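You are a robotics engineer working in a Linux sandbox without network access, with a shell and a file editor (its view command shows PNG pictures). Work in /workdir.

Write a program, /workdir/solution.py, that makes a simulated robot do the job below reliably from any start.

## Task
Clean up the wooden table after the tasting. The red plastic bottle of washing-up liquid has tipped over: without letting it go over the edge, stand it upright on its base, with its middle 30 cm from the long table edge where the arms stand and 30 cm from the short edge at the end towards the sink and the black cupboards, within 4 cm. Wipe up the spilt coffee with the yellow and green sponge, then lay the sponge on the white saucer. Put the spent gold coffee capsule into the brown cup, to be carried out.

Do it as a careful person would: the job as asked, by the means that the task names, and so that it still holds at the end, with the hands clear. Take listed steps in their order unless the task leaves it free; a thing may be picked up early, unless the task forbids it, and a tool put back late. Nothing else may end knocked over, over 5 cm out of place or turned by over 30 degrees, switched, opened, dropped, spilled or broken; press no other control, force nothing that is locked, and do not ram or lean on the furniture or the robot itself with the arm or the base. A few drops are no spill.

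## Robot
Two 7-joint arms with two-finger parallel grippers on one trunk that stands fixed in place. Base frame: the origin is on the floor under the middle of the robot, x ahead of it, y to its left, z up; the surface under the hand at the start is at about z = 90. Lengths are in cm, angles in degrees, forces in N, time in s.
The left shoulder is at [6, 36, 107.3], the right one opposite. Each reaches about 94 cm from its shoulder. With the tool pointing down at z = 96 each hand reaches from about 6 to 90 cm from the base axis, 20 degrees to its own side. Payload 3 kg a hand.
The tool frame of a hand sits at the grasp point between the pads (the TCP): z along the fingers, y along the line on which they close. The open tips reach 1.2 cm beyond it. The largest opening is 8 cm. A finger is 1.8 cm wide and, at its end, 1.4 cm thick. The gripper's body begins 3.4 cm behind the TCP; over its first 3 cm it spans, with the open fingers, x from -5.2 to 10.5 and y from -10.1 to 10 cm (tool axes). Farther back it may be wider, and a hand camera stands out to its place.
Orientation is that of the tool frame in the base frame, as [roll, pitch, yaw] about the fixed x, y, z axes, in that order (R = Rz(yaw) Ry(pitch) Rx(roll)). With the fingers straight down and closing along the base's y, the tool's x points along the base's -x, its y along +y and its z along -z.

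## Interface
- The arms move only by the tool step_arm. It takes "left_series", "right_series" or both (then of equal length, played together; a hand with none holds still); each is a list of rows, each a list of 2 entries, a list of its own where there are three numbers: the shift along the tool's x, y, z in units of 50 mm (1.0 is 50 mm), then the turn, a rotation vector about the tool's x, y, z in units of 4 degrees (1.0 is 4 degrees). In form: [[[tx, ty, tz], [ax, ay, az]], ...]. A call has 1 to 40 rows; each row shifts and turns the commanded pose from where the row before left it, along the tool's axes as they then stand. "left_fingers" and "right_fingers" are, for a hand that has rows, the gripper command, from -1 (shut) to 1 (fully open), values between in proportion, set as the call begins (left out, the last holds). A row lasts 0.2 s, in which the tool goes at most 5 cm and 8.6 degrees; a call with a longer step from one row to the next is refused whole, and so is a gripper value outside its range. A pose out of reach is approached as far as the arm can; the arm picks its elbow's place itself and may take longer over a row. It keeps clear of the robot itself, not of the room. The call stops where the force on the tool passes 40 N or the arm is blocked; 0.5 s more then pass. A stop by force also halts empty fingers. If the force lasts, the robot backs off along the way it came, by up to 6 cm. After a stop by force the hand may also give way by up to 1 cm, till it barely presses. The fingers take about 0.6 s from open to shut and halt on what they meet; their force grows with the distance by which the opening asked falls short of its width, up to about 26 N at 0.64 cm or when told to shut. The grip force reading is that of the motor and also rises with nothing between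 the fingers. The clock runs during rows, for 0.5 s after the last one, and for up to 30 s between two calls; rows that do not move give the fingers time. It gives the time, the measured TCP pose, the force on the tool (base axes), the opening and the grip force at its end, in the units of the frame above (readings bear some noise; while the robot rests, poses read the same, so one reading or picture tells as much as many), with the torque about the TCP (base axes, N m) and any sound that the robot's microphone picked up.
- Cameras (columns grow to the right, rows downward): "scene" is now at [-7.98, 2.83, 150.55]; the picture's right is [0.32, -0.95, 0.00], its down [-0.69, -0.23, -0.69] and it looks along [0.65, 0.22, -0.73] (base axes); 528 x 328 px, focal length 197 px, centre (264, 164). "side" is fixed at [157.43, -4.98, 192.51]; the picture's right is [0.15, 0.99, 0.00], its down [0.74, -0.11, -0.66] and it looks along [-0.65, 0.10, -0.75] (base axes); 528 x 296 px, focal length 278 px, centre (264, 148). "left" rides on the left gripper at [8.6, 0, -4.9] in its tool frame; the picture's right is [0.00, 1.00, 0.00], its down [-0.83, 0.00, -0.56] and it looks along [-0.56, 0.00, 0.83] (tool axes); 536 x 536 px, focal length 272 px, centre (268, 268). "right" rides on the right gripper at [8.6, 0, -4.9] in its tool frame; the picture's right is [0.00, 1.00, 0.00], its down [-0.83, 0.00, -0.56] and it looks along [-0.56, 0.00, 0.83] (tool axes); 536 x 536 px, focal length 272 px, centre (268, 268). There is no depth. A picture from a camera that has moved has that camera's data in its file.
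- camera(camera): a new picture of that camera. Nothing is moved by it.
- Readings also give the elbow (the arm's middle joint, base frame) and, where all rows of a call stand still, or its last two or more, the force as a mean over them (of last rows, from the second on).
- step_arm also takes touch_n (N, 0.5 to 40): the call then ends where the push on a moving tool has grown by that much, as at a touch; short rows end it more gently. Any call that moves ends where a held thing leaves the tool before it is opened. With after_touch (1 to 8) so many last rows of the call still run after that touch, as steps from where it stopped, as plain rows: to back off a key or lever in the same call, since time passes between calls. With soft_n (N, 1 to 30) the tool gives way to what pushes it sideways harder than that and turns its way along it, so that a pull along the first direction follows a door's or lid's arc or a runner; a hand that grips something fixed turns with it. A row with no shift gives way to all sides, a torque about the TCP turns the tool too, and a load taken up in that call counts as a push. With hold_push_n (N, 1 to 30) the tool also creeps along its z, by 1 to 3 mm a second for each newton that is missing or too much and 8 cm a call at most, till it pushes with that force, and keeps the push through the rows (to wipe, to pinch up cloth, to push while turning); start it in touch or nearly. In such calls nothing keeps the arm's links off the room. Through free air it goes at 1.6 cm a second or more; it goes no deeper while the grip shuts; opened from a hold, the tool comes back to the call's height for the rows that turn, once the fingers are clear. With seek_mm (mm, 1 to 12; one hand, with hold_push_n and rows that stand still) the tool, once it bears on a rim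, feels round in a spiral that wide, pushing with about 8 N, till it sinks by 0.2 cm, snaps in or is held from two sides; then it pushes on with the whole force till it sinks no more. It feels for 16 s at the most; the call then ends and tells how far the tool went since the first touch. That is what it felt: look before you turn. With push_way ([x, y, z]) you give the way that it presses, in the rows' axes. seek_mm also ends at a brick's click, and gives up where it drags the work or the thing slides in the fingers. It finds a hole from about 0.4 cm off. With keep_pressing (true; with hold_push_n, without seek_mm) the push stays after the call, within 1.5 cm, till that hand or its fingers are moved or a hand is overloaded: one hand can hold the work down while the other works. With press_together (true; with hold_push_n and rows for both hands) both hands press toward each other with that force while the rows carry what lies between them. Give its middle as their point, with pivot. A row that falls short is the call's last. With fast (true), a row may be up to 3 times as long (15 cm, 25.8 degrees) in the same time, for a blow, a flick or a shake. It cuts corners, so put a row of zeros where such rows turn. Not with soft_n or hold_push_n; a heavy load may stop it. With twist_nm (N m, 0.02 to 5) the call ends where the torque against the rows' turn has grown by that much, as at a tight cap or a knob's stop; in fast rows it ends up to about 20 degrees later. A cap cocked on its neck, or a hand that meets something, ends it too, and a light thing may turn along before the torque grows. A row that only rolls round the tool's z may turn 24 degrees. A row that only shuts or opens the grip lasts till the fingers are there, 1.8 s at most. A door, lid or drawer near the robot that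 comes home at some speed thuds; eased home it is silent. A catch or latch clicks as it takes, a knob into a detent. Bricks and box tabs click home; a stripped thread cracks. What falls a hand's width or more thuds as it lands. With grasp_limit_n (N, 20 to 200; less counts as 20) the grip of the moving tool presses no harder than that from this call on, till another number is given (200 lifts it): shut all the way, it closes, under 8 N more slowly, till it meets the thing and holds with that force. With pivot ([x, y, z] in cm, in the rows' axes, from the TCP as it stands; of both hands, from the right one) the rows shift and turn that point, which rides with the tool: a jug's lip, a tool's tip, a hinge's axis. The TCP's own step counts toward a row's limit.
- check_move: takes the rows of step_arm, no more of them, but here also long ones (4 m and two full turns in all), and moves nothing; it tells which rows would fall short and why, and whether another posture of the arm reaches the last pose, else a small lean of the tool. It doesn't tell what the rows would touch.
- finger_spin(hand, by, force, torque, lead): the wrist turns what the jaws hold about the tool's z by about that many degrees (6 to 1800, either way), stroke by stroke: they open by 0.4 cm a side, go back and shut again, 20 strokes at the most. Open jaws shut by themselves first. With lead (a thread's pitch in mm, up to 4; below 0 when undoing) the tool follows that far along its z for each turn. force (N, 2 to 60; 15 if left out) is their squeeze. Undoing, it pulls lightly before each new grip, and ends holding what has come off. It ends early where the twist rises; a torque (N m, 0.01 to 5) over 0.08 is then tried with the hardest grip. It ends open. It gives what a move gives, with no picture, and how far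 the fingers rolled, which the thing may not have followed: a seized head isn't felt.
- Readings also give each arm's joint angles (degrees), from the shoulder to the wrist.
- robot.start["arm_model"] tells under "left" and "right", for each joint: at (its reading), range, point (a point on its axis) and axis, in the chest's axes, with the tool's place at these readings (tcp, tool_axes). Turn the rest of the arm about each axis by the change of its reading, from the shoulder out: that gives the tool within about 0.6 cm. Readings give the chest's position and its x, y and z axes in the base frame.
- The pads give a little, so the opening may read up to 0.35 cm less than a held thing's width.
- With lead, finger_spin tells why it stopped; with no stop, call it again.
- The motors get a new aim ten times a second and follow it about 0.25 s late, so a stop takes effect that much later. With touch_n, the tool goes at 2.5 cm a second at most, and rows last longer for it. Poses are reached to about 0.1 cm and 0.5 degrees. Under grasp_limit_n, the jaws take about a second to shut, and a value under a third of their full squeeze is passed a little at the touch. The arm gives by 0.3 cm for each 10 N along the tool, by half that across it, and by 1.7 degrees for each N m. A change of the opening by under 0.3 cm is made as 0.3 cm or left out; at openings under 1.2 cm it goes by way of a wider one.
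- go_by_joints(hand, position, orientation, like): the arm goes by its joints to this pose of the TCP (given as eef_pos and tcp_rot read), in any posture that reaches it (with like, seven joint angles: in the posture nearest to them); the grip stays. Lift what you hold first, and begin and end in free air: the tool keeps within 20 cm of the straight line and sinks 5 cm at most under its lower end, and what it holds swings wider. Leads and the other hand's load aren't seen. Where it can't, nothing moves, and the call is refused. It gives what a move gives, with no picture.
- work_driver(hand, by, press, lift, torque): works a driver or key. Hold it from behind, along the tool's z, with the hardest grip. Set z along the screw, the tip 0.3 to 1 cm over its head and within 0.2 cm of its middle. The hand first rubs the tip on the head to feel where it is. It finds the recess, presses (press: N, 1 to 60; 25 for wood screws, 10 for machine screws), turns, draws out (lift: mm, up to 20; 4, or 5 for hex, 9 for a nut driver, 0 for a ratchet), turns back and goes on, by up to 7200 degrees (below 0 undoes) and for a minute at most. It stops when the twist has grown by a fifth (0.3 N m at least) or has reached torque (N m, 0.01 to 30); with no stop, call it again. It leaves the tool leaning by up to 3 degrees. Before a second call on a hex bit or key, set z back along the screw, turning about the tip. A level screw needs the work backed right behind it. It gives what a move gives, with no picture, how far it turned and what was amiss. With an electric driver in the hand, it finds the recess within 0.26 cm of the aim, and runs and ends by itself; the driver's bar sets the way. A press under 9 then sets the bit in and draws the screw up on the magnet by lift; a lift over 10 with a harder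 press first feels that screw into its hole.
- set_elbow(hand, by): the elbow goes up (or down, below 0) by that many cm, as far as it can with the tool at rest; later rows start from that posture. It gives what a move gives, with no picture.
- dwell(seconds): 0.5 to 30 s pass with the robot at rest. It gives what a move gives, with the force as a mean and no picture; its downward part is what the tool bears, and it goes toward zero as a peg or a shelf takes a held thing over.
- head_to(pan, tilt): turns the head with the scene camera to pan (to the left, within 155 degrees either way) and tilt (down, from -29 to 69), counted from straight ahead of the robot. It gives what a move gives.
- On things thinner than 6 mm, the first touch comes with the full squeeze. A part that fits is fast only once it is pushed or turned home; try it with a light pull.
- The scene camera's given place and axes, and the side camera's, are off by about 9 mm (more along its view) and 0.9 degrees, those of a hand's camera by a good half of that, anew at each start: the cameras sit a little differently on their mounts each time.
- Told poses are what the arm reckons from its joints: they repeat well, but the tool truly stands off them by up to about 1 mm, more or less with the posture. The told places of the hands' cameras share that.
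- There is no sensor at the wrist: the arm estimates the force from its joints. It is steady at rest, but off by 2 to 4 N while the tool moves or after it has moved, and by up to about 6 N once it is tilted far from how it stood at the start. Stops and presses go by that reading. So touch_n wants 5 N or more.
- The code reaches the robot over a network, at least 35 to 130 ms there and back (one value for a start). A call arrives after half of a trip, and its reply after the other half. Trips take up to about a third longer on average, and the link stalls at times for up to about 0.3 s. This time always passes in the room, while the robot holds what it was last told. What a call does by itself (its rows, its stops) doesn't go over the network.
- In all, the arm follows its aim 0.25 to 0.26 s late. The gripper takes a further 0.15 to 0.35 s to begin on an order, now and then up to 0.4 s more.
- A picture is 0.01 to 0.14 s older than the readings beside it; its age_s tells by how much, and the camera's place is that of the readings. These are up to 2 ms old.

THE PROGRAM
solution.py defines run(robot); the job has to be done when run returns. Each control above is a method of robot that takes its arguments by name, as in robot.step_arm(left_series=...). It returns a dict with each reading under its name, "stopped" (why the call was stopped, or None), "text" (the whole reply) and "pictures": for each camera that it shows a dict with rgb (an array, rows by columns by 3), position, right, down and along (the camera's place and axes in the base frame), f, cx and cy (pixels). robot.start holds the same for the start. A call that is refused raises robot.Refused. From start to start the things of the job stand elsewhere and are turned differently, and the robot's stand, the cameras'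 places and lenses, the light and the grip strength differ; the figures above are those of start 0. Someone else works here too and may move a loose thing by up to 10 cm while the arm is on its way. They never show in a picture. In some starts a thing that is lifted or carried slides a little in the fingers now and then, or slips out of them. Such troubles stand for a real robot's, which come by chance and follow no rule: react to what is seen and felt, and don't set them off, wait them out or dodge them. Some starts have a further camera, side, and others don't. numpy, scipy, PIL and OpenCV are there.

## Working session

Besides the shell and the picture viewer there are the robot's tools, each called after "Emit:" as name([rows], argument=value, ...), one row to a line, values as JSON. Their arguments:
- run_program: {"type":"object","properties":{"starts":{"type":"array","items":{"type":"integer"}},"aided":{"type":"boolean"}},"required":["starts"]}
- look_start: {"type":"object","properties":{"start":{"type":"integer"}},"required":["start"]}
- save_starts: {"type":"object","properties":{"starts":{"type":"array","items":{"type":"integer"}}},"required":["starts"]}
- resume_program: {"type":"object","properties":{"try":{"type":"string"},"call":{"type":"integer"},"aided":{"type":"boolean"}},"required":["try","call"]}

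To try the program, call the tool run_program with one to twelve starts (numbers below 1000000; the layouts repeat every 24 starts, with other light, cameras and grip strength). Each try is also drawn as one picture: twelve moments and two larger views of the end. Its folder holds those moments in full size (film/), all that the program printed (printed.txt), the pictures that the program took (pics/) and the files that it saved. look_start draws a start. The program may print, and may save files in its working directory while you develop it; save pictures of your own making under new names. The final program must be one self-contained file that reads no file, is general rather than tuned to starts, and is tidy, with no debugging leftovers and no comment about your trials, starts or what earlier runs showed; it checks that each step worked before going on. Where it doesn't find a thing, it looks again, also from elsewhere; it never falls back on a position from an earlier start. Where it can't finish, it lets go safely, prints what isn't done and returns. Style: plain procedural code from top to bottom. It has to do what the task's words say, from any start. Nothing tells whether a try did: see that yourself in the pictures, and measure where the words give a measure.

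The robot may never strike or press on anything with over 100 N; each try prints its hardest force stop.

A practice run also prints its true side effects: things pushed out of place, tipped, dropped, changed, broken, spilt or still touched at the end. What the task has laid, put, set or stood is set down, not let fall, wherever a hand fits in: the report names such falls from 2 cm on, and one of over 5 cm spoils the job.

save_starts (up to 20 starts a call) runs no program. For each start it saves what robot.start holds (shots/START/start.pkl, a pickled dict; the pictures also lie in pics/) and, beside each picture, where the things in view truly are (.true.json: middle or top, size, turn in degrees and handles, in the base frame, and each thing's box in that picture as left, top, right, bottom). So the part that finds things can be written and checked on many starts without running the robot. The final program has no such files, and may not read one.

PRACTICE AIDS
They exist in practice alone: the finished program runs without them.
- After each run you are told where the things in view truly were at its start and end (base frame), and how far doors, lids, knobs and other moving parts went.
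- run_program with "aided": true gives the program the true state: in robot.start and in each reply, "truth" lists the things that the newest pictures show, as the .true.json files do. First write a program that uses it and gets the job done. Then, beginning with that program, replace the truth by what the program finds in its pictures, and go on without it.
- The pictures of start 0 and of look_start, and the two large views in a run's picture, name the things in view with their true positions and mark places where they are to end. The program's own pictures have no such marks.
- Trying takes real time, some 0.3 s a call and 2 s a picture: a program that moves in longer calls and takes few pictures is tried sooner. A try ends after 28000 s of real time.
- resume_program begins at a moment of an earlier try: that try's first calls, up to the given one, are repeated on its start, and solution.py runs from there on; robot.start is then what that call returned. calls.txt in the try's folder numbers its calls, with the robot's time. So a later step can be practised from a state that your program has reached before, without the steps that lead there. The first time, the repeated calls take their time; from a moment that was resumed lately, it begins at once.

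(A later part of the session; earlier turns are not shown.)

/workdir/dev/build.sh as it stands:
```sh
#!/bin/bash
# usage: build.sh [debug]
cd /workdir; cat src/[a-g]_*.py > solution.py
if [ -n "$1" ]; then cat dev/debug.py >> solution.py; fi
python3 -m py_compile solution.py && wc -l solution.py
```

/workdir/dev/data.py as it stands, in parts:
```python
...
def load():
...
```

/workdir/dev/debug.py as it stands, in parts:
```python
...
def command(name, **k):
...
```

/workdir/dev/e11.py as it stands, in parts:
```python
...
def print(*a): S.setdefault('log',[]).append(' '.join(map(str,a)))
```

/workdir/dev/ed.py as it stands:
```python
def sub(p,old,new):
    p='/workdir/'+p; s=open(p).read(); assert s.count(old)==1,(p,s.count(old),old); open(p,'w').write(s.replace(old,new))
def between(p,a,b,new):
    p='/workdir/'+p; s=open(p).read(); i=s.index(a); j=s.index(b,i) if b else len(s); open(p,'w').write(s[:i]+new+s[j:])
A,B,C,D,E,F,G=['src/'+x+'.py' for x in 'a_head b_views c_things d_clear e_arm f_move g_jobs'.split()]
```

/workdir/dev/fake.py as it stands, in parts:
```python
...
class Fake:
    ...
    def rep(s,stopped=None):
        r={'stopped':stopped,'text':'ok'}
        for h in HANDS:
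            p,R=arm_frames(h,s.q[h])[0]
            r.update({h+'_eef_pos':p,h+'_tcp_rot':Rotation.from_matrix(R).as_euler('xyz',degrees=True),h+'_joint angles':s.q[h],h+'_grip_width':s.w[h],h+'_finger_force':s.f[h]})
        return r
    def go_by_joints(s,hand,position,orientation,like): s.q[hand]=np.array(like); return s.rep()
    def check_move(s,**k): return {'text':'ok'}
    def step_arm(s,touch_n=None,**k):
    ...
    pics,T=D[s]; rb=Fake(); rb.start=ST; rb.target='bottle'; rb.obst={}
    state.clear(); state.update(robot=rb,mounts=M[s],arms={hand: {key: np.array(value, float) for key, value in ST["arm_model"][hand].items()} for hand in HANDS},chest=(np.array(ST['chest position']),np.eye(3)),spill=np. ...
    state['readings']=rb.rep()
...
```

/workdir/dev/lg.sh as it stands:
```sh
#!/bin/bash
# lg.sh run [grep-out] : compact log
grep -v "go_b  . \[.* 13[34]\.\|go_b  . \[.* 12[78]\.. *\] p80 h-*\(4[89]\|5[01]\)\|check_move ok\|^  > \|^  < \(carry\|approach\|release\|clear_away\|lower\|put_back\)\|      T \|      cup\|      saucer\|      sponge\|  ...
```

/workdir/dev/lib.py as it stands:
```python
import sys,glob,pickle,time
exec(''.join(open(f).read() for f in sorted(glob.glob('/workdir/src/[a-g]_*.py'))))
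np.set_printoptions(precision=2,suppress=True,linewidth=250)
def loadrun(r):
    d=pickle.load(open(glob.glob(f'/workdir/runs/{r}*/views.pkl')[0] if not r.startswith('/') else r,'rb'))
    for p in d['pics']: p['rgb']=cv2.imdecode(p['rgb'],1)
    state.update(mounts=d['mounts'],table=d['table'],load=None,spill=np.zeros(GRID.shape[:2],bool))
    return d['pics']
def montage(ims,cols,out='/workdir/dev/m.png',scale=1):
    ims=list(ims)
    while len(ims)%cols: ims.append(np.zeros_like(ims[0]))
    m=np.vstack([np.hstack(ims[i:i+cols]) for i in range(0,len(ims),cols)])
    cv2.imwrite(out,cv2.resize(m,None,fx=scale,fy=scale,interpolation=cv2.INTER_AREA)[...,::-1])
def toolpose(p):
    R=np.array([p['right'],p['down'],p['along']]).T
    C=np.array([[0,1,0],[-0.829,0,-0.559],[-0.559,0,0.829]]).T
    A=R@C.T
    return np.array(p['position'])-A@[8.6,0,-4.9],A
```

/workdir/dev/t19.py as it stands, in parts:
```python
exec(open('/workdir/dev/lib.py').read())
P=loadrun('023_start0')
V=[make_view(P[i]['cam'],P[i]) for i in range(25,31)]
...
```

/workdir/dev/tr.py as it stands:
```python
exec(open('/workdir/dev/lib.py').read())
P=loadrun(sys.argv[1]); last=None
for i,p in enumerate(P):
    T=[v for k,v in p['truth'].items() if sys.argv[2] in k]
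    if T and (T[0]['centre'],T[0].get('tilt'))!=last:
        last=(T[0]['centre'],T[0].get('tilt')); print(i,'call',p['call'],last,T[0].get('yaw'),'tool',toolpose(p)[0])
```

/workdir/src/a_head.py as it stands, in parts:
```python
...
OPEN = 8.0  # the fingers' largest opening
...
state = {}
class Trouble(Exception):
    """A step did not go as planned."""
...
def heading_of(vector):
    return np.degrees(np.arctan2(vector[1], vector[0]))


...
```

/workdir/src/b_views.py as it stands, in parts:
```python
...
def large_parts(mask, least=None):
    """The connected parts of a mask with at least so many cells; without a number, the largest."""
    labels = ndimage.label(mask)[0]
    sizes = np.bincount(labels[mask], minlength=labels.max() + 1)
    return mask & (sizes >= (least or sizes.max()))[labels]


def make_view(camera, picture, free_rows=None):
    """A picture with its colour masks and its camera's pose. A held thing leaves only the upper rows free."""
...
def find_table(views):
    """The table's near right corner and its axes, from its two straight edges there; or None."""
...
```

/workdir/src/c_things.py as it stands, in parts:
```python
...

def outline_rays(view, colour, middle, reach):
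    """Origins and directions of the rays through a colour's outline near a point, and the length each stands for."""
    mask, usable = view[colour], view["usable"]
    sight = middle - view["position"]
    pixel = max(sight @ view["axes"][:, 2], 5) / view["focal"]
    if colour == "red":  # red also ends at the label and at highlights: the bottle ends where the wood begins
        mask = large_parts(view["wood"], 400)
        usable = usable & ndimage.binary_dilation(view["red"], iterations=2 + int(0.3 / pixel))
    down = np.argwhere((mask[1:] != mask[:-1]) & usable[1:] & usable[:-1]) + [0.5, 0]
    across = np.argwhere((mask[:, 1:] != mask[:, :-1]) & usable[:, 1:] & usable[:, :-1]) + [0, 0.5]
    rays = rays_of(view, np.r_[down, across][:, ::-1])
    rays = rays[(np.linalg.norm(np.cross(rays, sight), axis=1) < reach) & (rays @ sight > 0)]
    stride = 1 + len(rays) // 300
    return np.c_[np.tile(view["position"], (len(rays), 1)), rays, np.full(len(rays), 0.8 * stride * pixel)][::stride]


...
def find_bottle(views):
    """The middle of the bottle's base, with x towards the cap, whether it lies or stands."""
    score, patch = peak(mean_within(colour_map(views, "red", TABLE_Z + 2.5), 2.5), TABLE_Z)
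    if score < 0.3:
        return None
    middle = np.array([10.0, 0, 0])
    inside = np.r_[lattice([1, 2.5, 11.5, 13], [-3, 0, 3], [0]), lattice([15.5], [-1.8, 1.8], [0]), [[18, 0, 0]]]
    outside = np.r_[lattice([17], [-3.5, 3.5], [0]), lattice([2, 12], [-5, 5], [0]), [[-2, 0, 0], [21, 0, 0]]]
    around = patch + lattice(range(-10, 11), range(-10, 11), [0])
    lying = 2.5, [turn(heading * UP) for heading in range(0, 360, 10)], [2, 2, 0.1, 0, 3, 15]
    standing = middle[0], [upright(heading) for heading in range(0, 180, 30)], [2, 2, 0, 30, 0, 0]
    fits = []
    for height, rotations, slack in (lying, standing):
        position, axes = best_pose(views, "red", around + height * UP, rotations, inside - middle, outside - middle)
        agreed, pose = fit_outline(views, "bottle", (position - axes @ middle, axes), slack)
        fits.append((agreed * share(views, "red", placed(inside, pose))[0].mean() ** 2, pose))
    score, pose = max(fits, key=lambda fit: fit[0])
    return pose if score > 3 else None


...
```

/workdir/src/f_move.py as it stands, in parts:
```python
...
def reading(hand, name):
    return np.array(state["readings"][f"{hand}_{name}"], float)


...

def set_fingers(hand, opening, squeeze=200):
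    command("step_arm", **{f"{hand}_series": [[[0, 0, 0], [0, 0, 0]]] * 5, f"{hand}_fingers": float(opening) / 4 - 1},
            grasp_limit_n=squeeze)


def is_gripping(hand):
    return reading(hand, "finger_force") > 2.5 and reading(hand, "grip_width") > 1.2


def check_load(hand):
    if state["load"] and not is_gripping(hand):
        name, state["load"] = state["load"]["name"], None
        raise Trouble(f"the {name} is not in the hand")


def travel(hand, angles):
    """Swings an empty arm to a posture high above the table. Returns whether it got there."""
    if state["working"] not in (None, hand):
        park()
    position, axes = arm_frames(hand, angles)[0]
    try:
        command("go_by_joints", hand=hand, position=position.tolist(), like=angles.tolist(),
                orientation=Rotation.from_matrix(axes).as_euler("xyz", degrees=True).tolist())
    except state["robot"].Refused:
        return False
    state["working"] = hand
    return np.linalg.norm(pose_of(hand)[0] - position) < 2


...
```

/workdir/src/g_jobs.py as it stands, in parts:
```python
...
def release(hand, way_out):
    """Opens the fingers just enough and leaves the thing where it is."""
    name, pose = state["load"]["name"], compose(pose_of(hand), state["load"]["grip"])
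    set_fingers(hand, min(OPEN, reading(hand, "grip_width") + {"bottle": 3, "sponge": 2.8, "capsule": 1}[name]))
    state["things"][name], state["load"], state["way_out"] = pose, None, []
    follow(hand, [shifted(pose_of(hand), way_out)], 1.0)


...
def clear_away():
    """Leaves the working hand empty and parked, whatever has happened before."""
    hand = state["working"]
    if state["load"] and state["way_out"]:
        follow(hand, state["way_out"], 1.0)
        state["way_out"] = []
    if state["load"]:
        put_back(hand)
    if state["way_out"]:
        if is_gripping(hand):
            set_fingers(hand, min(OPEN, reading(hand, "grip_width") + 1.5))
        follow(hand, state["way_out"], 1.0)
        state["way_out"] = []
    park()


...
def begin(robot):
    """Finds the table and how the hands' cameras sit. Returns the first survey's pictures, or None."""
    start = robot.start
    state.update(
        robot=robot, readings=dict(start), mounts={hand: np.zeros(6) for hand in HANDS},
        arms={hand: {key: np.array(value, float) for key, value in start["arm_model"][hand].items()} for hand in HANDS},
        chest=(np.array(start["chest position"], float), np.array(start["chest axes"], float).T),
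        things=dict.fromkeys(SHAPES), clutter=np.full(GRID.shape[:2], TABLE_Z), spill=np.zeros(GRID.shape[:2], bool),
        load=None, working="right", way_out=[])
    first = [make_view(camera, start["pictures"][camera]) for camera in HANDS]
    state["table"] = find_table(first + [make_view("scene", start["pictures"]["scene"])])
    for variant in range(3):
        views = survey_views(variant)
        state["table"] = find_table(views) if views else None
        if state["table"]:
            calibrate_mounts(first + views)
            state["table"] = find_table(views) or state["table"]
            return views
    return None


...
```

View /workdir/dev/m.png

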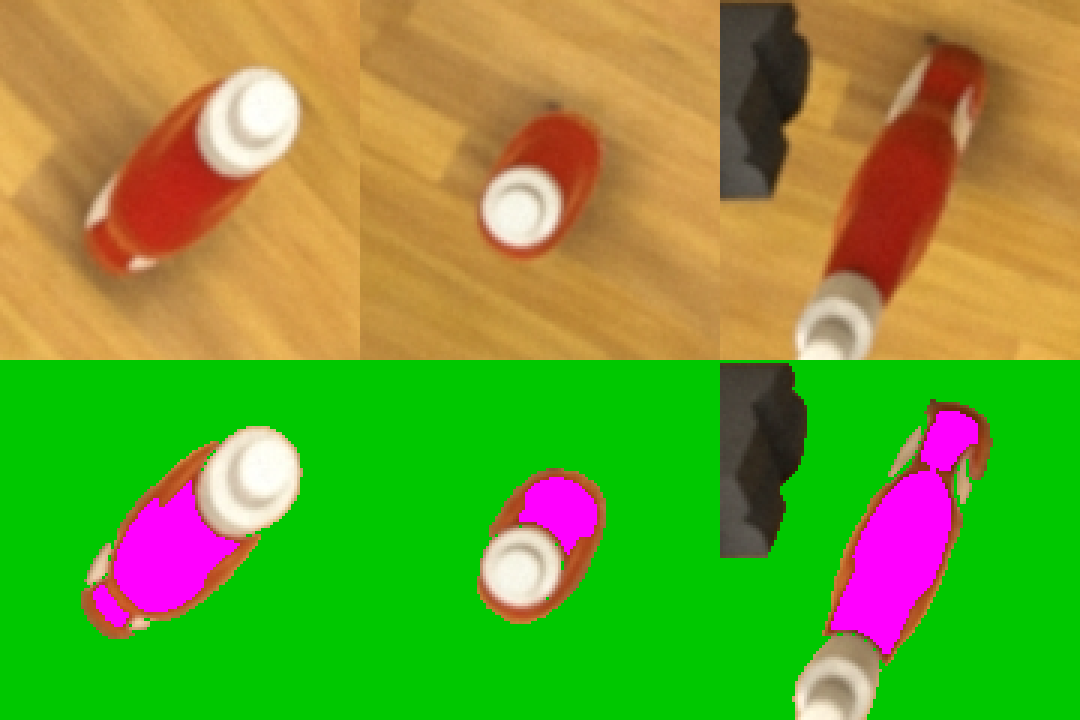

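```bash
cd /workdir; cat dev/t14.py; echo ----; cat dev/t17.py; echo ----; cat dev/data.py
```

```text
exec(open('/workdir/dev/lib.py').read())
sys.path.insert(0,'dev')
from data import load
D=load(); M=pickle.load(open('dev/mounts.pkl','rb')); E=[]; ims=[]
for s,(pics,T) in D.items():
    state.update(mounts=M[s],load=None); V=[make_view(p['cam'],p) for p in pics]; S=V[3:7]; state['table']=find_table(S)
    c=lambda n: np.array(T[n]['centre'])
    row=[]
    sp=find_sponge(S+V[1:3],None)
    def rel(e,p):
        R=toolpose(p)[1]; h=heading_of(R[:,0]+R[:,2]); return [e@level(h),e@level(h+90)]
    if sp is not None:
        a,sp2=fit_outline([V[9]],'sponge',sp,[1,1,0,0,0,5]); row+=rel(sp[0]-c('sponge'),pics[9])+rel(sp2[0]-c('sponge'),pics[9])
    else: row+=[np.nan]*4
    ca=find_capsule(S,apart(GRID,c('coffee capsule'))<5)
    if len(V)>10:
        ca2=find_capsule([V[10]],apart(GRID,ca[0])<4); row+=rel(ca[0]-c('coffee capsule'),pics[10])+rel(ca2[0]-c('coffee capsule'),pics[10])
        v=V[10]; x,y=project(v,c('coffee capsule')).astype(int); sl=np.s_[max(y-45,0):max(y-45,0)+90,x-45:x+45]
        mm=np.zeros_like(v['rgb']); mm[v['wood']]=(120,90,0); mm[v['gold']]=(255,255,0)
        ims+=[v['rgb'][sl],mm[sl]]
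    else: row+=[np.nan]*4
    b=find_bottle(S); a,b2=fit_outline([V[8]],'bottle',b,[1,1,0,0,0,5])
    for x in (b,b2): row+=rel(x[0]+x[1][:,0]*11.25-c('washing-up liquid'),pics[8])
    print(s,pics[10]['cam'][0] if len(V)>10 else '-',np.array(row)); E.append(row)
print(np.nanmean(E,0)); print(np.nanstd(E,0))
montage(ims,12,scale=1.5)
----
exec(open('/workdir/dev/lib.py').read())
_f=fit_outline
def fit_outline(v,n,p,s):
    a,q=_f(v,n,p,s)
    inside = np.r_[lattice([1, 2.5, 11.5, 13], [-3, 0, 3], [0]), lattice([15.5], [-1.8, 1.8], [0]), [[18, 0, 0]]]
    print('      guess',p[0],p[1][:,0],'->',q[0],q[1][:,0],'agreed %.1f'%a,'red %.2f'%share(v,'red',placed(inside,q))[0].mean()); return a,q
for r,i in (('022_start0',10),('022_start1',33),('022_start1',39),('022_start2',9),('022_start4',20),('022_start0',0),('022_start0',17)):
    P=loadrun(r); V=[make_view(p['cam'],p) for p in P[i:i+6]]
    print(r,i,[round(p['position'][2]) for p in P[i:i+6]],P[i]['truth']['washing-up liquid']['centre'],P[i]['truth']['washing-up liquid']['tilt']); find_bottle(V)
----
import pickle,glob,numpy as np,re
def load():
    D={}
    for d in glob.glob('/workdir/runs/019_*')+glob.glob('/workdir/runs/020_*'):
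        s=int(d.split('start')[-1]); pics=pickle.load(open(d+'/pics.pkl','rb')); T={}
        for p in pics:
            t=p.get('truth')
            if t:
                for x in (t['things'] if isinstance(t,dict) else t): T[x['name']]=x
        D[s]=(pics,T)
    return dict(sorted(D.items()))
```

```bash
cd /workdir; cat > dev/t20.py <<'EOF'
src=open('/workdir/dev/lib.py').read()
exec(src)
sys.path.insert(0,'dev')
from data import load
import inspect
code=open('/workdir/src/c_things.py').read()
i=code.index('def outline_rays'); j=code.index('def fit_outline')
base=code[i:j]
D=load(); M=pickle.load(open('dev/mounts.pkl','rb'))
VV={}
for s,(pics,T) in D.items():
    state.update(mounts=M[s],load=None); V=[make_view(p['cam'],p) for p in pics[:9]]; VV[s]=(V,find_table(V[3:7]))
R=[]
for r,i0 in (('023_start0',25),('023_start0',9),('023_start12',10),('023_start19',30),('023_start14',0),('022_start1',33)):
    P=loadrun(r); R.append(([make_view(p['cam'],p) for p in P[i0:i0+6]],state['table'],P[i0+5]['truth']['washing-up liquid']))
P=loadrun('023_start14'); tip=make_view('right',P[6]); 
for name,new in (('old',None),('geo1','ndimage.binary_dilation(ndimage.binary_dilation(view["red"], iterations=2 + int(1 / pixel), mask=~mask))'),('geo4','ndimage.binary_dilation(ndimage.binary_dilation(view["red"], iterations=2 + int(4 / pixel), mask=~mask))')):
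    exec(base if new is None else base.replace('ndimage.binary_dilation(view["red"], iterations=2 + int(0.3 / pixel))',new))
    E=[]
    for s,(pics,T) in D.items():
        V,state['table']=VV[s]; c=np.array(T['washing-up liquid']['centre'])
        b=find_bottle(V[3:7]); a,b2=fit_outline([V[8]],'bottle',b,[1,1,0,0,0,5]); row=[]
        for x in (b,b2):
            e=x[0]+x[1][:,0]*11.25-c; row+=[e@x[1][:,0],e@x[1][:,1],e[2],(heading_of(x[1][:,0])-T['washing-up liquid']['yaw']-90+180)%360-180]
        E.append(row+[a])
    E=np.array(E); print(name,'mean',E.mean(0),'\n   std',E.std(0),'\n   max',abs(E).max(0),E[:,-1].min())
    for V,state['table'],T in R:
        _f=fit_outline; L=[]
        def fit_outline(*a):
            r=_f(*a); L.append(round(r[0],1)); return r
        b=find_bottle(V); fit_outline=_f
        print('     ',L,None if b is None else b[0]+b[1][:,0]*11.25-T['centre'])
    b=find_bottle(R[4][0]) if state.update(table=R[4][1]) is None else 0
    a,b2=fit_outline([tip],'bottle',b,[1,1,0,0,0,5]); print('   tip',a,b2[0]+b2[1][:,0]*11.25-R[4][2]['centre'],b2[0]+b2[1][:,0]*21.9)
EOF
python3 dev/t20.py
```

```text
old mean [-0.03 -0.03  0.14  0.05 -0.08 -0.01  0.14  0.24 30.63] 
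   std [0.11 0.11 0.09 0.62 0.1  0.09 0.09 0.26 5.72] 
   max [ 0.22  0.28  0.32  1.7   0.2   0.2   0.32  0.82 35.28] 14.785786367106144
      [np.float64(2.3), np.float64(4.1)] None
      [np.float64(4.4), np.float64(16.1)] [0.   0.08 0.05]
      [np.float64(2.2), np.float64(9.0)] [0.05 0.09 0.05]
      [np.float64(5.4), np.float64(27.0)] [-0.06  0.05  0.05]
      [np.float64(64.8), np.float64(17.6)] [-0.11 -0.05  0.03]
      [np.float64(5.1), np.float64(23.0)] [0.01 0.03 0.05]
   tip 10.046777037567498 [-0.24  0.03  0.03] [ 63.95 -10.11  92.47]
geo1 mean [ 0.01  0.03 -0.04  0.31 -0.03 -0.   -0.04  0.32 36.4 ] 
   std [0.16 0.13 0.16 0.82 0.1  0.1  0.16 0.3  5.62] 
   max [ 0.34  0.29  0.34  1.9   0.3   0.21  0.34  0.93 42.43] 22.170212269366157
      [np.float64(12.5), np.float64(43.9)] [-0.01  0.03  0.05]
      [np.float64(20.0), np.float64(73.9)] [0.07 0.03 0.05]
      [np.float64(12.4), np.float64(49.1)] [-0.02  0.04  0.05]
      [np.float64(17.9), np.float64(58.2)] [-0.03  0.03  0.05]
      [np.float64(125.7), np.float64(26.9)] [-0.22 -0.06  0.03]
      [np.float64(16.5), np.float64(67.5)] [-0.02  0.07  0.05]
   tip 17.83959829051744 [-0.1   0.    0.03] [ 64.09 -10.15  92.51]
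geo4 mean [-0.    0.03 -0.02  0.02 -0.05 -0.   -0.02  0.24 40.82] 
   std [0.13 0.12 0.15 0.49 0.1  0.1  0.15 0.32 5.97] 
   max [ 0.35  0.21  0.29  1.12  0.24  0.2   0.29  0.89 49.3 ] 26.937110655484638
      [np.float64(12.5), np.float64(57.8)] [0.01 0.01 0.05]
      [np.float64(22.3), np.float64(106.8)] [ 0.05 -0.02  0.05]
      [np.float64(15.3), np.float64(66.3)] [-0.09  0.04  0.05]
      [np.float64(18.7), np.float64(89.6)] [-0.05  0.    0.05]
      [np.float64(168.8), np.float64(32.0)] [-0.14  0.02  0.14]
      [np.float64(23.5), np.float64(90.7)] [-0.    0.11  0.05]
   tip 21.154430873915203 [0.13 0.04 0.14] [ 64.33 -10.04  92.68]
```

```bash
cd /workdir; cat > /tmp/e.py <<'EOF'
exec(open('/workdir/dev/ed.py').read())
sub(C,'''    if colour == "red":  # red also ends at the label and at highlights: the bottle ends where the wood begins
        mask = large_parts(view["wood"], 400)
        usable = usable & ndimage.binary_dilation(view["red"], iterations=2 + int(0.3 / pixel))
''','''    if colour == "red":  # the label, the cap and the glossy sides are not red: the bottle ends where the wood begins
        mask = large_parts(view["wood"], 400)
        whole = ndimage.binary_dilation(view["red"], iterations=2 + int(4 / pixel), mask=~mask)
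        usable = usable & ndimage.binary_dilation(whole)
''')
sub(C,'return pose if score > 3 else None','return pose if score > 8 else None')
between(F,'def set_fingers(','def travel(','''def set_fingers(hand, opening, squeeze=200):
    state["opening"] = min(float(opening), OPEN)
    command("step_arm", **{f"{hand}_series": [[[0, 0, 0], [0, 0, 0]]] * 5, f"{hand}_fingers": state["opening"] / 4 - 1},
            grasp_limit_n=squeeze)


def is_gripping(hand):
    """Whether something keeps the fingers from closing as far as they were told."""
    width = reading(hand, "grip_width")
    return width > 1.2 and (reading(hand, "finger_force") > 2.5 or width > state["opening"] + 1)


def check_load(hand):
    """Makes sure that the load is still there. The grip can read slack for a moment, so a doubt is checked again."""
    if not state["load"] or is_gripping(hand):
        return
    command("dwell", seconds=0.5)
    if not is_gripping(hand):
        name, state["load"] = state["load"]["name"], None
        set_fingers(hand, reading(hand, "grip_width") + 1.5)
        raise Trouble(f"the {name} is not in the hand")


''')
sub(G,'''set_fingers(hand, min(OPEN, reading(hand, "grip_width") + {"bottle": 3, "sponge": 2.8, "capsule": 1}[name]))''','''set_fingers(hand, reading(hand, "grip_width") + {"bottle": 3, "sponge": 2.8, "capsule": 1}[name])''')
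sub(G,'set_fingers(hand, min(OPEN, reading(hand, "grip_width") + 1.5))','set_fingers(hand, reading(hand, "grip_width") + 1.5)')
sub(G,'load=None, working="right"','load=None, opening=OPEN, working="right"')
sub('dev/fake.py','load=None,working=None','load=None,opening=8,working=None')
sub('dev/fake.py',"    def check_move(","    def dwell(s,**k): return s.rep()\n    def check_move(")
EOF
python3 /tmp/e.py; dev/build.sh debug; python3 dev/fake.py 0 2>&1 | cut -c1-250
```

```text
1507 solution.py
L 0 stock 0.8s
    bottle:r p89 o-49 z92.8 [r p-0 o60 z100.1] | top 5.8 {'tamper': 0.5} 1s
    sponge:l p90 o178 z92.2 [l p90 o-159 z92.2] [l p58 o-155 z99.0] [l p90 o-150 z93.2] | top 5.5 {} 2s
    capsule:l p62 o0 z92.0 [l p42 o-18 z95.5] | top 7.1 {} 1s
```

Emit:
run_program(starts=[14,12,53,54,55,56,57,58,59,61,63,64], aided=true)

```text
start 14: the program ran to its end; ended at 329 s after 151 calls; force stops 0; side effects: saucer was pushed out of place; picture: runs/024_start14/film.png
truly, at the start (base frame, cm): washing-up liquid middle [53.6, -9.0, 92.5], turned -96.0 degrees; tasting table top [70.0, 2.5, 90.0], turned -90.0 degrees; sponge middle [45.3, 27.1, 91.6]; saucer middle [55.7, -3.2, 93.6], turned 138.0 degrees; coffee capsule middle [83.1, -0.2, 91.3], turned -146.0 degrees; coffee cup middle [95.5, 10.9, 92.9], turned -165.0 degrees; kitchen scale tare button middle [54.2, 37.5, 91.9], slid to -0.0 (shut 0.0, open 0.2); kitchen scale middle [62.8, 43.0, 90.9], turned -90.0 degrees; server lid middle [88.3, 33.3, 101.7], turned -86.0 degrees; tamper middle [38.8, -7.0, 94.1], turned -90.0 degrees; coffee server middle [88.2, 34.4, 96.0], turned -86.0 degrees
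truly, at the end (base frame, cm): washing-up liquid middle [49.8, -27.9, 101.2], turned -17.0 degrees; tasting table top [70.0, 2.5, 90.0], turned -90.0 degrees; sponge middle [56.6, -3.8, 93.6]; saucer middle [56.4, -3.9, 91.0], turned 147.0 degrees; coffee capsule middle [93.8, 10.8, 92.0], turned -154.0 degrees; coffee cup middle [95.5, 11.0, 92.9], turned -164.0 degrees
truly, parts that move: kitchen scale tare button slides from 0 (shut) to 2 (open) mm: -0 at the start, -0 to -0 on the way, -0 at the end
All done.
clock 329 calls 151

start 12: the program ran to its end; ended at 261 s after 125 calls; force stops 0; side effects: saucer was pushed out of place; picture: runs/024_start12/film.png
truly, at the start (base frame, cm): washing-up liquid middle [47.9, 11.0, 92.5], turned -86.0 degrees; tasting table top [70.0, 12.5, 90.0], turned -90.0 degrees; sponge middle [34.0, 67.0, 91.6]; saucer middle [57.6, 8.5, 92.1], turned -117.0 degrees; coffee capsule middle [71.4, 43.9, 91.3], turned -136.0 degrees; coffee cup middle [96.5, 26.3, 92.9], turned -20.0 degrees; kitchen scale tare button middle [47.4, 54.7, 91.9], slid to -0.0 (shut 0.0, open 0.2); tamper middle [32.0, 10.2, 94.1], turned -90.0 degrees; kitchen scale middle [56.0, 60.2, 90.9], turned -90.0 degrees
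truly, at the end (base frame, cm): washing-up liquid middle [49.8, -17.8, 101.2], turned -9.0 degrees; tasting table top [70.0, 12.5, 90.0], turned -90.0 degrees; sponge middle [58.1, 8.1, 92.7]; saucer middle [58.2, 8.2, 91.0], turned -119.0 degrees; coffee capsule middle [98.5, 26.2, 92.0], turned -133.0 degrees; coffee cup middle [96.5, 26.3, 92.9], turned -20.0 degrees; kitchen scale tare button middle [47.4, 54.7, 91.9], slid to -0.0 (shut 0.0, open 0.2)
truly, parts that move: kitchen scale tare button slides from 0 (shut) to 2 (open) mm: -0 at the start, -0 to -0 on the way, -0 at the end
All done.
clock 261 calls 125

start 53: the program ran to its end; ended at 302 s after 153 calls; force stops 0; side effects: none; picture: runs/024_start53/film.png
truly, at the start (base frame, cm): washing-up liquid middle [55.5, -36.9, 92.5], turned -91.0 degrees; tasting table top [70.0, -27.5, 90.0], turned -90.0 degrees; sponge middle [25.1, -3.8, 91.6]; saucer middle [65.9, -12.4, 91.0], turned -109.0 degrees; coffee capsule middle [83.9, -15.6, 91.3], turned -117.0 degrees; coffee cup middle [99.4, -19.4, 92.9], turned 156.0 degrees; tamper middle [41.5, -37.0, 94.1], turned -90.0 degrees; kitchen scale tare button middle [57.0, 7.5, 91.9], slid to -0.0 (shut 0.0, open 0.2); kitchen scale middle [65.6, 13.0, 90.9], turned -90.0 degrees
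truly, at the end (base frame, cm): washing-up liquid middle [49.8, -57.6, 101.2], turned -59.0 degrees; tasting table top [70.0, -27.5, 90.0], turned -90.0 degrees; sponge middle [66.0, -12.7, 92.7]; saucer middle [65.9, -12.4, 91.0], turned -109.0 degrees; coffee capsule middle [97.8, -19.1, 92.0], turned -125.0 degrees; coffee cup middle [99.4, -19.4, 92.9], turned 156.0 degrees; tamper middle [41.4, -37.0, 94.1], turned -90.0 degrees
truly, parts that move: kitchen scale tare button slides from 0 (shut) to 2 (open) mm: -0 at the start, -0 to -0 on the way, -0 at the end
Looking again: the bottle is not to be seen.
Looking again: the bottle is not to be seen.
All done.
clock 302 calls 153

start 54: the program ran to its end; ended at 418 s after 208 calls; force stops 0; side effects: none; picture: runs/024_start54/film.png
truly, at the start (base frame, cm): washing-up liquid middle [58.9, -7.1, 92.5], turned -90.0 degrees; tasting table top [70.0, 2.4, 90.0], turned -90.0 degrees; sponge middle [44.1, 38.5, 91.6]; saucer middle [56.2, 10.0, 91.0], turned -79.0 degrees; coffee capsule middle [75.7, -49.9, 91.3], turned 47.0 degrees; coffee cup middle [94.2, 6.8, 92.9], turned -108.0 degrees; tamper middle [42.8, -7.0, 94.1], turned -90.0 degrees; kitchen scale tare button middle [58.2, 37.5, 91.9], slid to -0.0 (shut 0.0, open 0.2); server lid middle [88.3, 33.3, 101.7], turned -86.0 degrees; kitchen scale middle [66.8, 43.0, 90.9], turned -90.0 degrees
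truly, at the end (base frame, cm): washing-up liquid middle [49.7, -27.9, 101.2], turned -17.0 degrees; tasting table top [70.0, 2.4, 90.0], turned -90.0 degrees; sponge middle [56.4, 10.0, 92.7]; saucer middle [56.2, 10.0, 91.0], turned -79.0 degrees; coffee capsule middle [93.6, 5.6, 92.0], turned 75.0 degrees; coffee cup middle [94.2, 6.8, 92.9], turned -109.0 degrees
truly, parts that move: kitchen scale tare button slides from 0 (shut) to 2 (open) mm: -0 at the start, -0 to -0 on the way, -0 at the end
Looking again: the capsule is not in the hand.
Looking again: the capsule is not in the hand.
Looking again: the bottle is not in the hand.
All done.
clock 418 calls 208

start 55: the program ran to its end; ended at 681 s after 333 calls; force stops 0; side effects: sponge was laid on the spill, not wiped over it; picture: runs/024_start55/film.png
truly, at the start (base frame, cm): washing-up liquid middle [49.7, -16.9, 92.5], turned -91.0 degrees; tasting table top [70.0, -7.5, 90.0], turned -90.0 degrees; sponge middle [24.7, 34.6, 91.6]; saucer middle [64.9, 10.8, 91.0], turned 91.0 degrees; coffee capsule middle [75.8, 6.9, 91.3], turned 84.0 degrees; coffee cup middle [91.5, -4.1, 92.9], turned 22.0 degrees; kitchen scale tare button middle [51.2, 27.5, 91.9], slid to -0.0 (shut 0.0, open 0.2); kitchen scale middle [59.8, 33.0, 90.9], turned -90.0 degrees; tamper middle [35.7, -17.0, 94.1], turned -90.0 degrees; server lid middle [88.3, 23.3, 101.7], turned -86.0 degrees; coffee server middle [88.2, 24.4, 96.0], turned -86.0 degrees
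truly, at the end (base frame, cm): washing-up liquid middle [49.8, -37.8, 101.2], turned -26.0 degrees; tasting table top [70.0, -7.5, 90.0], turned -90.0 degrees; sponge middle [24.7, 34.6, 91.6]; saucer middle [64.9, 10.8, 91.0], turned 91.0 degrees; coffee capsule middle [93.4, -3.5, 92.0], turned 93.0 degrees; coffee cup middle [91.5, -4.1, 92.9], turned 22.0 degrees
truly, parts that move: kitchen scale tare button slides from 0 (shut) to 2 (open) mm: -0 at the start, -0 to -0 on the way, -0 at the end
Looking again: the bottle is not in the hand.
Looking again: there is no room to take hold of the sponge.
Looking again: there is no room to take hold of the sponge.
Looking again: there is no room to take hold of the sponge.
Looking again: there is no room to take hold of the sponge.
Looking again: there is no room to take hold of the sponge.
Looking again: there is no room to take hold of the sponge.
Looking again: there is no room to take hold of the sponge.
Looking again: there is no room to take hold of the sponge.
Not done: the coffee is not wiped up or the sponge is not on the saucer.
clock 681 calls 333

start 56: the program ran to its end; ended at 259 s after 125 calls; force stops 0; side effects: none; picture: runs/024_start56/film.png
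truly, at the start (base frame, cm): washing-up liquid middle [50.9, 1.6, 92.5], turned -91.0 degrees; tasting table top [75.0, 7.5, 90.0], turned -90.0 degrees; sponge middle [47.9, 36.2, 91.6]; saucer middle [74.5, 29.6, 91.0], turned 167.0 degrees; coffee capsule middle [68.9, 6.0, 91.3], turned 120.0 degrees; coffee cup middle [95.2, 22.0, 92.9], turned 175.0 degrees; tamper middle [36.9, 1.5, 94.1], turned -90.0 degrees; kitchen scale tare button middle [52.4, 46.0, 91.9], slid to -0.0 (shut 0.0, open 0.2); kitchen scale middle [61.0, 51.5, 90.9], turned -90.0 degrees
truly, at the end (base frame, cm): washing-up liquid middle [54.7, -22.8, 101.2], turned -17.0 degrees; tasting table top [75.0, 7.5, 90.0], turned -90.0 degrees; sponge middle [74.5, 29.4, 92.7]; saucer middle [74.5, 29.6, 91.0], turned 167.0 degrees; coffee capsule middle [93.4, 21.8, 92.0], turned 174.0 degrees; coffee cup middle [95.2, 22.0, 92.9], turned 174.0 degrees
truly, parts that move: kitchen scale tare button slides from 0 (shut) to 2 (open) mm: -0 at the start, -0 to -0 on the way, -0 at the end
All done.
clock 259 calls 125

start 57: the program ran to its end; ended at 343 s after 173 calls; force stops 0; side effects: none; picture: runs/024_start57/film.png
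truly, at the start (base frame, cm): washing-up liquid middle [48.9, 3.1, 92.5], turned -91.0 degrees; tasting table top [70.0, 12.5, 90.0], turned -90.0 degrees; sponge middle [38.7, 56.2, 91.6]; saucer middle [60.6, 16.6, 91.0], turned 15.0 degrees; coffee capsule middle [76.7, 39.6, 91.3], turned 177.0 degrees; coffee cup middle [99.5, 21.3, 92.9], turned -128.0 degrees; tamper middle [34.9, 3.0, 94.1], turned -90.0 degrees; kitchen scale tare button middle [50.4, 47.5, 91.9], slid to -0.0 (shut 0.0, open 0.2); kitchen scale middle [59.0, 53.0, 90.9], turned -90.0 degrees
truly, at the end (base frame, cm): washing-up liquid middle [50.0, -17.3, 101.2], turned -12.0 degrees; tasting table top [70.0, 12.5, 90.0], turned -90.0 degrees; sponge middle [60.7, 16.4, 92.7]; saucer middle [60.6, 16.6, 91.0], turned 15.0 degrees; coffee capsule middle [98.8, 20.5, 92.0], turned -126.0 degrees; coffee cup middle [99.5, 21.3, 92.9], turned -128.0 degrees; kitchen scale tare button middle [50.4, 47.5, 91.9], slid to -0.0 (shut 0.0, open 0.2)
truly, parts that move: kitchen scale tare button slides from 0 (shut) to 2 (open) mm: -0 at the start, -0 to -0 on the way, -0 at the end
Looking again: the capsule is no longer where it was.
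Looking again: there is no room to take hold of the capsule.
Looking again: there is no room to take hold of the capsule.
All done.
clock 343 calls 173

start 58: the program ran to its end; ended at 386 s after 187 calls; force stops 0; side effects: none; picture: runs/024_start58/film.png
truly, at the start (base frame, cm): washing-up liquid middle [53.6, 3.1, 92.5], turned -91.0 degrees; tasting table top [70.0, 12.5, 90.0], turned -90.0 degrees; sponge middle [39.3, 36.6, 91.6]; saucer middle [59.9, 32.9, 91.0], turned 112.0 degrees; coffee capsule middle [78.4, 22.7, 91.3], turned 15.0 degrees; coffee cup middle [99.0, 15.6, 92.9], turned -157.0 degrees; tamper middle [39.6, 3.0, 94.1], turned -90.0 degrees; kitchen scale tare button middle [55.1, 47.5, 91.9], slid to -0.0 (shut 0.0, open 0.2)
truly, at the end (base frame, cm): washing-up liquid middle [49.6, -17.6, 101.2], turned -13.0 degrees; tasting table top [70.0, 12.5, 90.0], turned -90.0 degrees; sponge middle [60.2, 32.4, 92.7]; saucer middle [59.9, 32.8, 91.0], turned 111.0 degrees; coffee capsule middle [97.6, 15.4, 92.0], turned 10.0 degrees; coffee cup middle [99.0, 15.6, 92.9], turned -157.0 degrees
truly, parts that move: kitchen scale tare button slides from 0 (shut) to 2 (open) mm: -0 at the start, -0 to -0 on the way, -0 at the end
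Looking again: the bottle is not in the hand.
Looking again: the capsule is not in the hand.
All done.
clock 386 calls 187

start 59: the program ran to its end; ended at 381 s after 182 calls; force stops 0; side effects: none; picture: runs/024_start59/film.png
truly, at the start (base frame, cm): washing-up liquid middle [57.3, 0.2, 92.5], turned -106.0 degrees; tasting table top [80.0, 7.5, 90.0], turned -90.0 degrees; sponge middle [44.0, 61.5, 91.6]; saucer middle [68.7, 8.3, 91.0], turned 156.0 degrees; coffee capsule middle [89.5, -7.4, 91.3], turned 61.0 degrees; coffee cup middle [96.8, 9.2, 92.9], turned -157.0 degrees; kitchen scale tare button middle [57.4, 45.7, 91.9], slid to -0.0 (shut 0.0, open 0.2); tamper middle [42.0, 1.2, 94.1], turned -90.0 degrees
truly, at the end (base frame, cm): washing-up liquid middle [59.8, -22.9, 101.2], turned -18.0 degrees; tasting table top [80.0, 7.5, 90.0], turned -90.0 degrees; sponge middle [68.7, 8.0, 92.7]; saucer middle [68.6, 8.3, 91.0], turned 155.0 degrees; coffee capsule middle [95.8, 8.5, 92.0], turned 42.0 degrees; coffee cup middle [96.8, 9.1, 92.9], turned -159.0 degrees
truly, parts that move: kitchen scale tare button slides from 0 (shut) to 2 (open) mm: -0 at the start, -0 to -0 on the way, -0 at the end
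Looking again: the capsule is not in the hand.
All done.
clock 381 calls 182

start 61: the program ran to its end; ended at 316 s after 152 calls; force stops 0; side effects: none; picture: runs/024_start61/film.png
truly, at the start (base frame, cm): washing-up liquid middle [49.1, 3.1, 92.5], turned -91.0 degrees; tasting table top [70.0, 12.4, 90.0], turned -90.0 degrees; sponge middle [28.7, 24.1, 91.6]; saucer middle [60.0, 12.3, 91.0], turned -55.0 degrees; coffee capsule middle [70.0, -2.4, 91.3], turned 42.0 degrees; coffee cup middle [83.5, 19.1, 92.9], turned 10.0 degrees; tamper middle [35.1, 3.0, 94.1], turned -90.0 degrees; kitchen scale tare button middle [50.6, 47.5, 91.9], slid to -0.0 (shut 0.0, open 0.2)
truly, at the end (base frame, cm): washing-up liquid middle [49.7, -17.6, 101.2], turned -9.0 degrees; tasting table top [70.0, 12.4, 90.0], turned -90.0 degrees; sponge middle [60.1, 12.1, 92.7]; saucer middle [60.0, 12.3, 91.0], turned -55.0 degrees; coffee capsule middle [84.5, 19.4, 92.0], turned -67.0 degrees; coffee cup middle [83.5, 19.1, 92.9], turned 10.0 degrees
truly, parts that move: kitchen scale tare button slides from 0 (shut) to 2 (open) mm: -0 at the start, -0 to -0 on the way, -0 at the end
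Looking again: the capsule is not in the hand.
All done.
clock 316 calls 152

start 63: the program ran to its end; ended at 253 s after 124 calls; force stops 0; side effects: none; picture: runs/024_start63/film.png
truly, at the start (base frame, cm): washing-up liquid middle [45.9, -10.3, 92.5], turned -91.0 degrees; tasting table top [70.0, -7.5, 90.0], turned -90.0 degrees; sponge middle [32.9, 21.1, 91.6]; saucer middle [58.7, 4.1, 91.0], turned -115.0 degrees; coffee capsule middle [79.1, -4.1, 91.3], turned -154.0 degrees; coffee cup middle [92.7, -2.4, 92.9], turned 27.0 degrees; kitchen scale tare button middle [47.4, 34.1, 91.9], slid to -0.0 (shut 0.0, open 0.2)
truly, at the end (base frame, cm): washing-up liquid middle [50.0, -37.6, 101.2], turned -34.0 degrees; tasting table top [70.0, -7.5, 90.0], turned -90.0 degrees; sponge middle [58.6, 4.2, 92.7]; saucer middle [58.7, 4.1, 91.0], turned -116.0 degrees; coffee capsule middle [93.0, -1.9, 92.0], turned -174.0 degrees; coffee cup middle [92.7, -2.4, 92.9], turned 27.0 degrees
truly, parts that move: kitchen scale tare button slides from 0 (shut) to 2 (open) mm: -0 at the start, -0 to -0 on the way, -0 at the end
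All done.
clock 253 calls 124

start 64: the program ran to its end; ended at 251 s after 123 calls; force stops 0; side effects: none; picture: runs/024_start64/film.png
truly, at the start (base frame, cm): washing-up liquid middle [55.9, -3.7, 92.5], turned -91.0 degrees; tasting table top [80.0, 2.4, 90.0], turned -90.0 degrees; sponge middle [36.5, 23.7, 91.6]; saucer middle [69.2, 24.7, 91.0], turned 122.0 degrees; coffee capsule middle [58.1, 10.3, 91.3], turned -12.0 degrees; coffee cup middle [91.5, 7.3, 92.9], turned -102.0 degrees; tamper middle [41.9, -3.8, 94.1], turned -90.0 degrees; kitchen scale tare button middle [57.4, 40.7, 91.9], slid to -0.0 (shut 0.0, open 0.2)
truly, at the end (base frame, cm): washing-up liquid middle [59.9, -28.1, 101.2], turned -23.0 degrees; tasting table top [80.0, 2.4, 90.0], turned -90.0 degrees; sponge middle [69.1, 24.3, 92.7]; saucer middle [69.2, 24.5, 91.0], turned 122.0 degrees; coffee capsule middle [91.5, 6.4, 92.0], turned -32.0 degrees; coffee cup middle [91.5, 7.3, 92.9], turned -102.0 degrees
truly, parts that move: kitchen scale tare button slides from 0 (shut) to 2 (open) mm: -0 at the start, -0 to -0 on the way, -0 at the end
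All done.
clock 251 calls 123
```

```bash
cd /workdir; dev/lg.sh 024_start55 | sed -n 1,60p | cut -c1-140; python3 dev/tr.py 024_start55 wash; grep -n "sponge \[" runs/024_start55/log.txt | head -3; echo; dev/lg.sh 024_start53 | grep -v "^[0-9]" | head -40
```

```text
1 t5 series=21 r [ 49.7 -18.4 128.1] p90 h-180 w8.0 g0.0 F[-0.3 1.3 -2.5] 
2 t10 go_b r [ 28. -62. 128.] p80 h-50 w8.0 g0.0 F[ 2.1 0.1 -0.5] 
 pics 0 1 2
9 t22 go_b l [ 28. 62. 128.] p80 h50 w8.0 g0.1 F[-0.6 -0.8 -1.9] 
 pics 3 4 5
16 t31 go_b r [ 28. -62. 128.] p80 h-50 w8.0 g0.0 F[ 1.8 -0.2 -2. ] 
 bottle [ 38.4 -16.7 92.6] x[1.0, -0.02, 0.01] z[-0.01, 0.0, 1.0]
 coffee 56.2 in_cup False goal [ 49.8 -37.7 90. ]
17 t36 go_b r [ 45.3 -16.8 128. ] p90 h-1 w8.0 g0.0 F[ 0.7 0. -1. ] 
19 t42 series=22 r [ 45.4 -16.8 101.6] p89 h-1 w8.0 g0.0 F[-0.4 0.9 -1.4] 
 pics 6
 fit bottle agreed 41.0 of 60.3
 < look_closer 0.1s bottle [ 38.3 -16.7 92.6] shift [-0.1, 0.0, 0.0]
21 t46 series=19 touch=7 r [ 45.3 -16.8 92.7] p90 h-0 w8.0 g0.0 F[-0.1 1.3 -1.6] 
22 t48 series=5 fingers=-1.0 r [ 45.3 -16.8 92.7] p90 h-0 w7.2 g31.5 F[ 0.6 1.3 -1.9] 
23 t50 series=5 fingers=1.0 r [ 45.3 -16.8 92.7] p90 h-0 w8.0 g0.1 F[ 0.3 1.4 -1.8] 
24 t52 series=7 touch=10 r [ 48.5 -16.9 92.6] p90 h-1 w8.0 g0.2 F[ 0.9 -0.5 -2. ] 
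25 t54 series=5 fingers=-1.0 r [ 48.4 -16.9 92.7] p90 h-1 w7.7 g31.7 F[ 1.3 -0.5 -1.9] 
26 t56 series=5 r [ 49.8 -16.9 95.6] p90 h-1 w7.7 g31.4 F[-0.3 2.2 -7.7] 
 pics 7
 in hand [-10. -0. -0.2] swing -1.4
 < bottle_has_swung 0.1s False grip [-10.1 -0. -0. ] swing 0.1 base [ 39.7 -16.7 95.6] up[1.0, -0.015, 0.008]
29 t61 series=40 r [ 53.6 -23.5 98. ] p111 h-144 w6.7 g0.0 F[-0.2 1. 0.2] STOP in row 23 (right hand): the held thing left the tool ['heard:
30 t70 series=40 r [ 49.8 -37.7 102.4] p0 h58 w0.0 g25.5 F[ 2.9 2.7 -5.5] 
31 t71 dwel secon=0.5 r [ 49.8 -37.7 102.5] p0 h58 w0.0 g25.0 F[ 2.9 2.9 -5.3] 
32 t73 series=5 fingers=-0.62 r [ 49.8 -37.7 102.5] p0 h58 w1.5 g0.0 F[ 2.9 2.8 -5.5] 
 ! carry the bottle is not in the hand
33 t78 series=21 r [ 49.9 -37.7 128. ] p0 h58 w1.5 g0.0 F[ 3. 3.5 -6.5] 
34 t80 series=5 fingers=1.0 r [ 49.8 -37.6 128. ] p0 h58 w8.0 g0.1 F[ 2.1 3.1 -6.9] 
35 t87 go_b r [ 28. -62. 128.] p80 h-50 w8.0 g0.0 F[ 1.6 0.8 -1.9] 
 pics 8 9 10 11 12 13
 bottle [ 50.4 -10.8 92.5] x[-0.03, -1.0, 0.0] z[0.0, 0.0, 1.0]
 coffee 58.0 in_cup False goal [ 49.8 -37.7 90. ]
50 t110 go_b r [ 50.2 -17.7 128.1] p90 h-92 w8.0 g0.0 F[-0.4 -0.3 -0.3] 
52 t115 series=22 r [ 50.2 -17.7 101.5] p90 h-92 w8.0 g0.0 F[-0.4 2. -0.7] 
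 pics 14
 fit bottle agreed 41.6 of 41.6
 < look_closer 0.0s bottle [ 50.5 -10.7 92.5] shift [0.11, 0.03, 0.0]
54 t119 series=20 touch=7 r [ 50.4 -17.7 92.6] p90 h-92 w8.0 g0.1 F[ 1. 0. -0.4] 
55 t121 series=5 fingers=-1.0 r [ 50.4 -17.7 92.6] p90 h-91 w7.2 g32.1 F[ 0.8 0.2 -1.1] 
56 t123 series=5 fingers=1.0 r [ 50.4 -17.7 92.6] p90 h-91 w8.0 g0.1 F[ 0.9 0.2 -1.2] 
57 t125 series=7 touch=10 r [ 50.2 -20.8 92.6] p90 h-92 w8.0 g0.2 F[ 1.4 2.7 -2.5] 
58 t127 series=5 fingers=-1.0 r [ 50.2 -20.8 92.6] p90 h-91 w7.7 g31.8 F[ 0.7 2.6 -1.8] 
59 t128 series=5 r [ 50.1 -22.1 95.6] p90 h-91 w7.7 g32.3 F[ 1.6 1.3 -6.2] 
 pics 15
 in hand [-10. -0.1 -0.2] swing -1.1
 < bottle_has_swung 0.1s False grip [-10.1 -0.1 0. ] swing -0.1 base [ 50.5 -12. 95.5] up[-0.026, -1.0, 0.002]
62 t138 series=40 r [ 49.8 -37.4 102.4] p2 h63 w7.7 g31.6 F[ 2.9 4.5 -10. ] 
63 t139 series=2 r [ 49.9 -37.8 102.3] p-0 h57 w7.7 g31.6 F[ 1.7 3.7 -11.1] 
 pics 16
 in hand [-10.2 -0.1 -0.2] swing -0.2
 < bottle_has_swung 0.1s False grip [-10.1 -0.1 0. ] swing -0.1 base [ 49.8 -37.7 92.2] up[0.006, -0.004, 1.0]
65 t141 series=11 touch=6 r [ 49.9 -37.8 100. ] p-0 h57 w7.7 g31.8 F[ 3.1 3.9 -10.4] STOP in row 9 (right hand): touch 
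66 t143 series=5 fingers=1.0 r [ 49.8 -37.8 100. ] p-0 h57 w8.0 g0.2 F[ 1.6 4.7 -6. ] 
67 t145 series=10 r [ 45. -45.4 100. ] p-0 h57 w8.0 g0.2 F[ 4.5 4.9 -6.3] 
68 t150 series=21 r [ 45. -45.4 128. ] p-0 h58 w8.0 g0.1 F[ 2.1 2.6 -5.5] 
69 t157 go_b r [ 28. -62. 128.] p80 h-50 w8.0 g0.0 F[ 1.5 0. -1.3] 
 pics 17 18 19
76 t168 go_b l [ 28. 62. 128.] p80 h50 w8.0 g0.1 F[ 0.3 -0.7 -1.7] 
 pics 20 21 22
0 call 4 ([49.7, -16.9, 92.5], 90) -91.0 tool [ 35.98  12.37 134.09]
7 call 27 ([51.0, -16.9, 95.5], 90) -91.0 tool [ 49.78 -16.85  95.64]
8 call 37 ([50.2, -22.1, 92.5], 90) 179.0 tool [ 32.93  25.19 134.08]
15 call 60 ([50.1, -23.4, 95.5], 90) 178.0 tool [ 50.2  -22.09  95.57]
16 call 64 ([50.0, -37.7, 103.6], 1) -30.0 tool [ 49.96 -37.77 102.24]
17 call 71 ([49.8, -37.8, 101.2], 0) -26.0 tool [ 35.99  15.21 134.04]
21:      sponge [24.7 34.4 93.2] x[-0.12, 0.99, 0.0] z[0.0, 0.0, 1.0]
26:      T sponge [24.7, 34.6, 91.6] yaw None tilt None
79:      sponge [24.7 34.5 93.2] x[-0.09, 1.0, 0.0] z[0.0, 0.0, 1.0]

 pics 0 1 2
 pics 3 4 5
 bottle [ 44.3 -36.6 92.6] x[1.0, -0.01, 0.0] z[-0.0, 0.0, 1.0]
 coffee 56.2 in_cup False goal [ 49.9 -57.7 90. ]
 pics 6
 fit bottle agreed 39.0 of 47.8
 < look_closer 0.0s bottle [ 44.3 -36.7 92.6] shift [0.02, -0.05, 0.0]
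 pics 7
 in hand [-10. 0. -0.1] swing -0.8
 < bottle_has_swung 0.1s False grip [-10.1 0. -0. ] swing 0.1 base [ 45.6 -36.7 95.6] up[1.0, -0.01, 0.006]
 pics 8
 in hand [-10.2 0. 0.1] swing -0.3
 < bottle_has_swung 0.1s False grip [-10.1 0. -0. ] swing 0.1 base [ 49.9 -57.8 92.3] up[0.003, 0.004, 1.0]
 pics 9 10 11
 pics 12 13 14
 bottle [ 49.8 -57.5 90. ] x[0.0, 0.0, 1.0] z[-0.85, -0.53, 0.0]
 coffee 56.8 in_cup False goal [ 49.9 -57.7 90. ]
 pics 15
 fit sponge agreed 25.2 of 25.2
 < look_closer 0.0s sponge [24.8 -3.7 93.2] shift [-0.19, 0.12, 0.0]
 pics 16
 < wipe 0.9s coffee 0.0
 pics 17
 fit saucer agreed 18.5 of 18.5
 < look_closer 0.0s saucer [ 65.7 -12.4 92. ] shift [-0.12, -0.18, 0.0]
 pics 18 19 20 21 22 23
 bottle None
 coffee 0.0 in_cup False goal [ 49.9 -57.7 90. ]
 pics 24 25 26 27 28 29
 bottle [ 49.9 -57.6 90. ] x[0.0, 0.0, 1.0] z[-0.88, -0.48, 0.0]
 coffee 0.0 in_cup False goal [ 49.9 -57.7 90. ]
 pics 30
 < look_closer 0.0s capsule [ 84.1 -15.4 90. ] shift [0.23, 0.02, 0.0]
 pics 31
 fit cup agreed 20.8 of 21.6
 < look_closer 0.0s cup [ 98.3 -18.8 95.9] shift [0.33, -0.15, 0.0]
 pics 32
 fit cup agreed 11.0 of 14.1
 < look_closer 0.0s cup [ 98.3 -18.8 95.9] shift [-0.0, -0.01, 0.0]
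 pics 33 34 35 36 37 38
```

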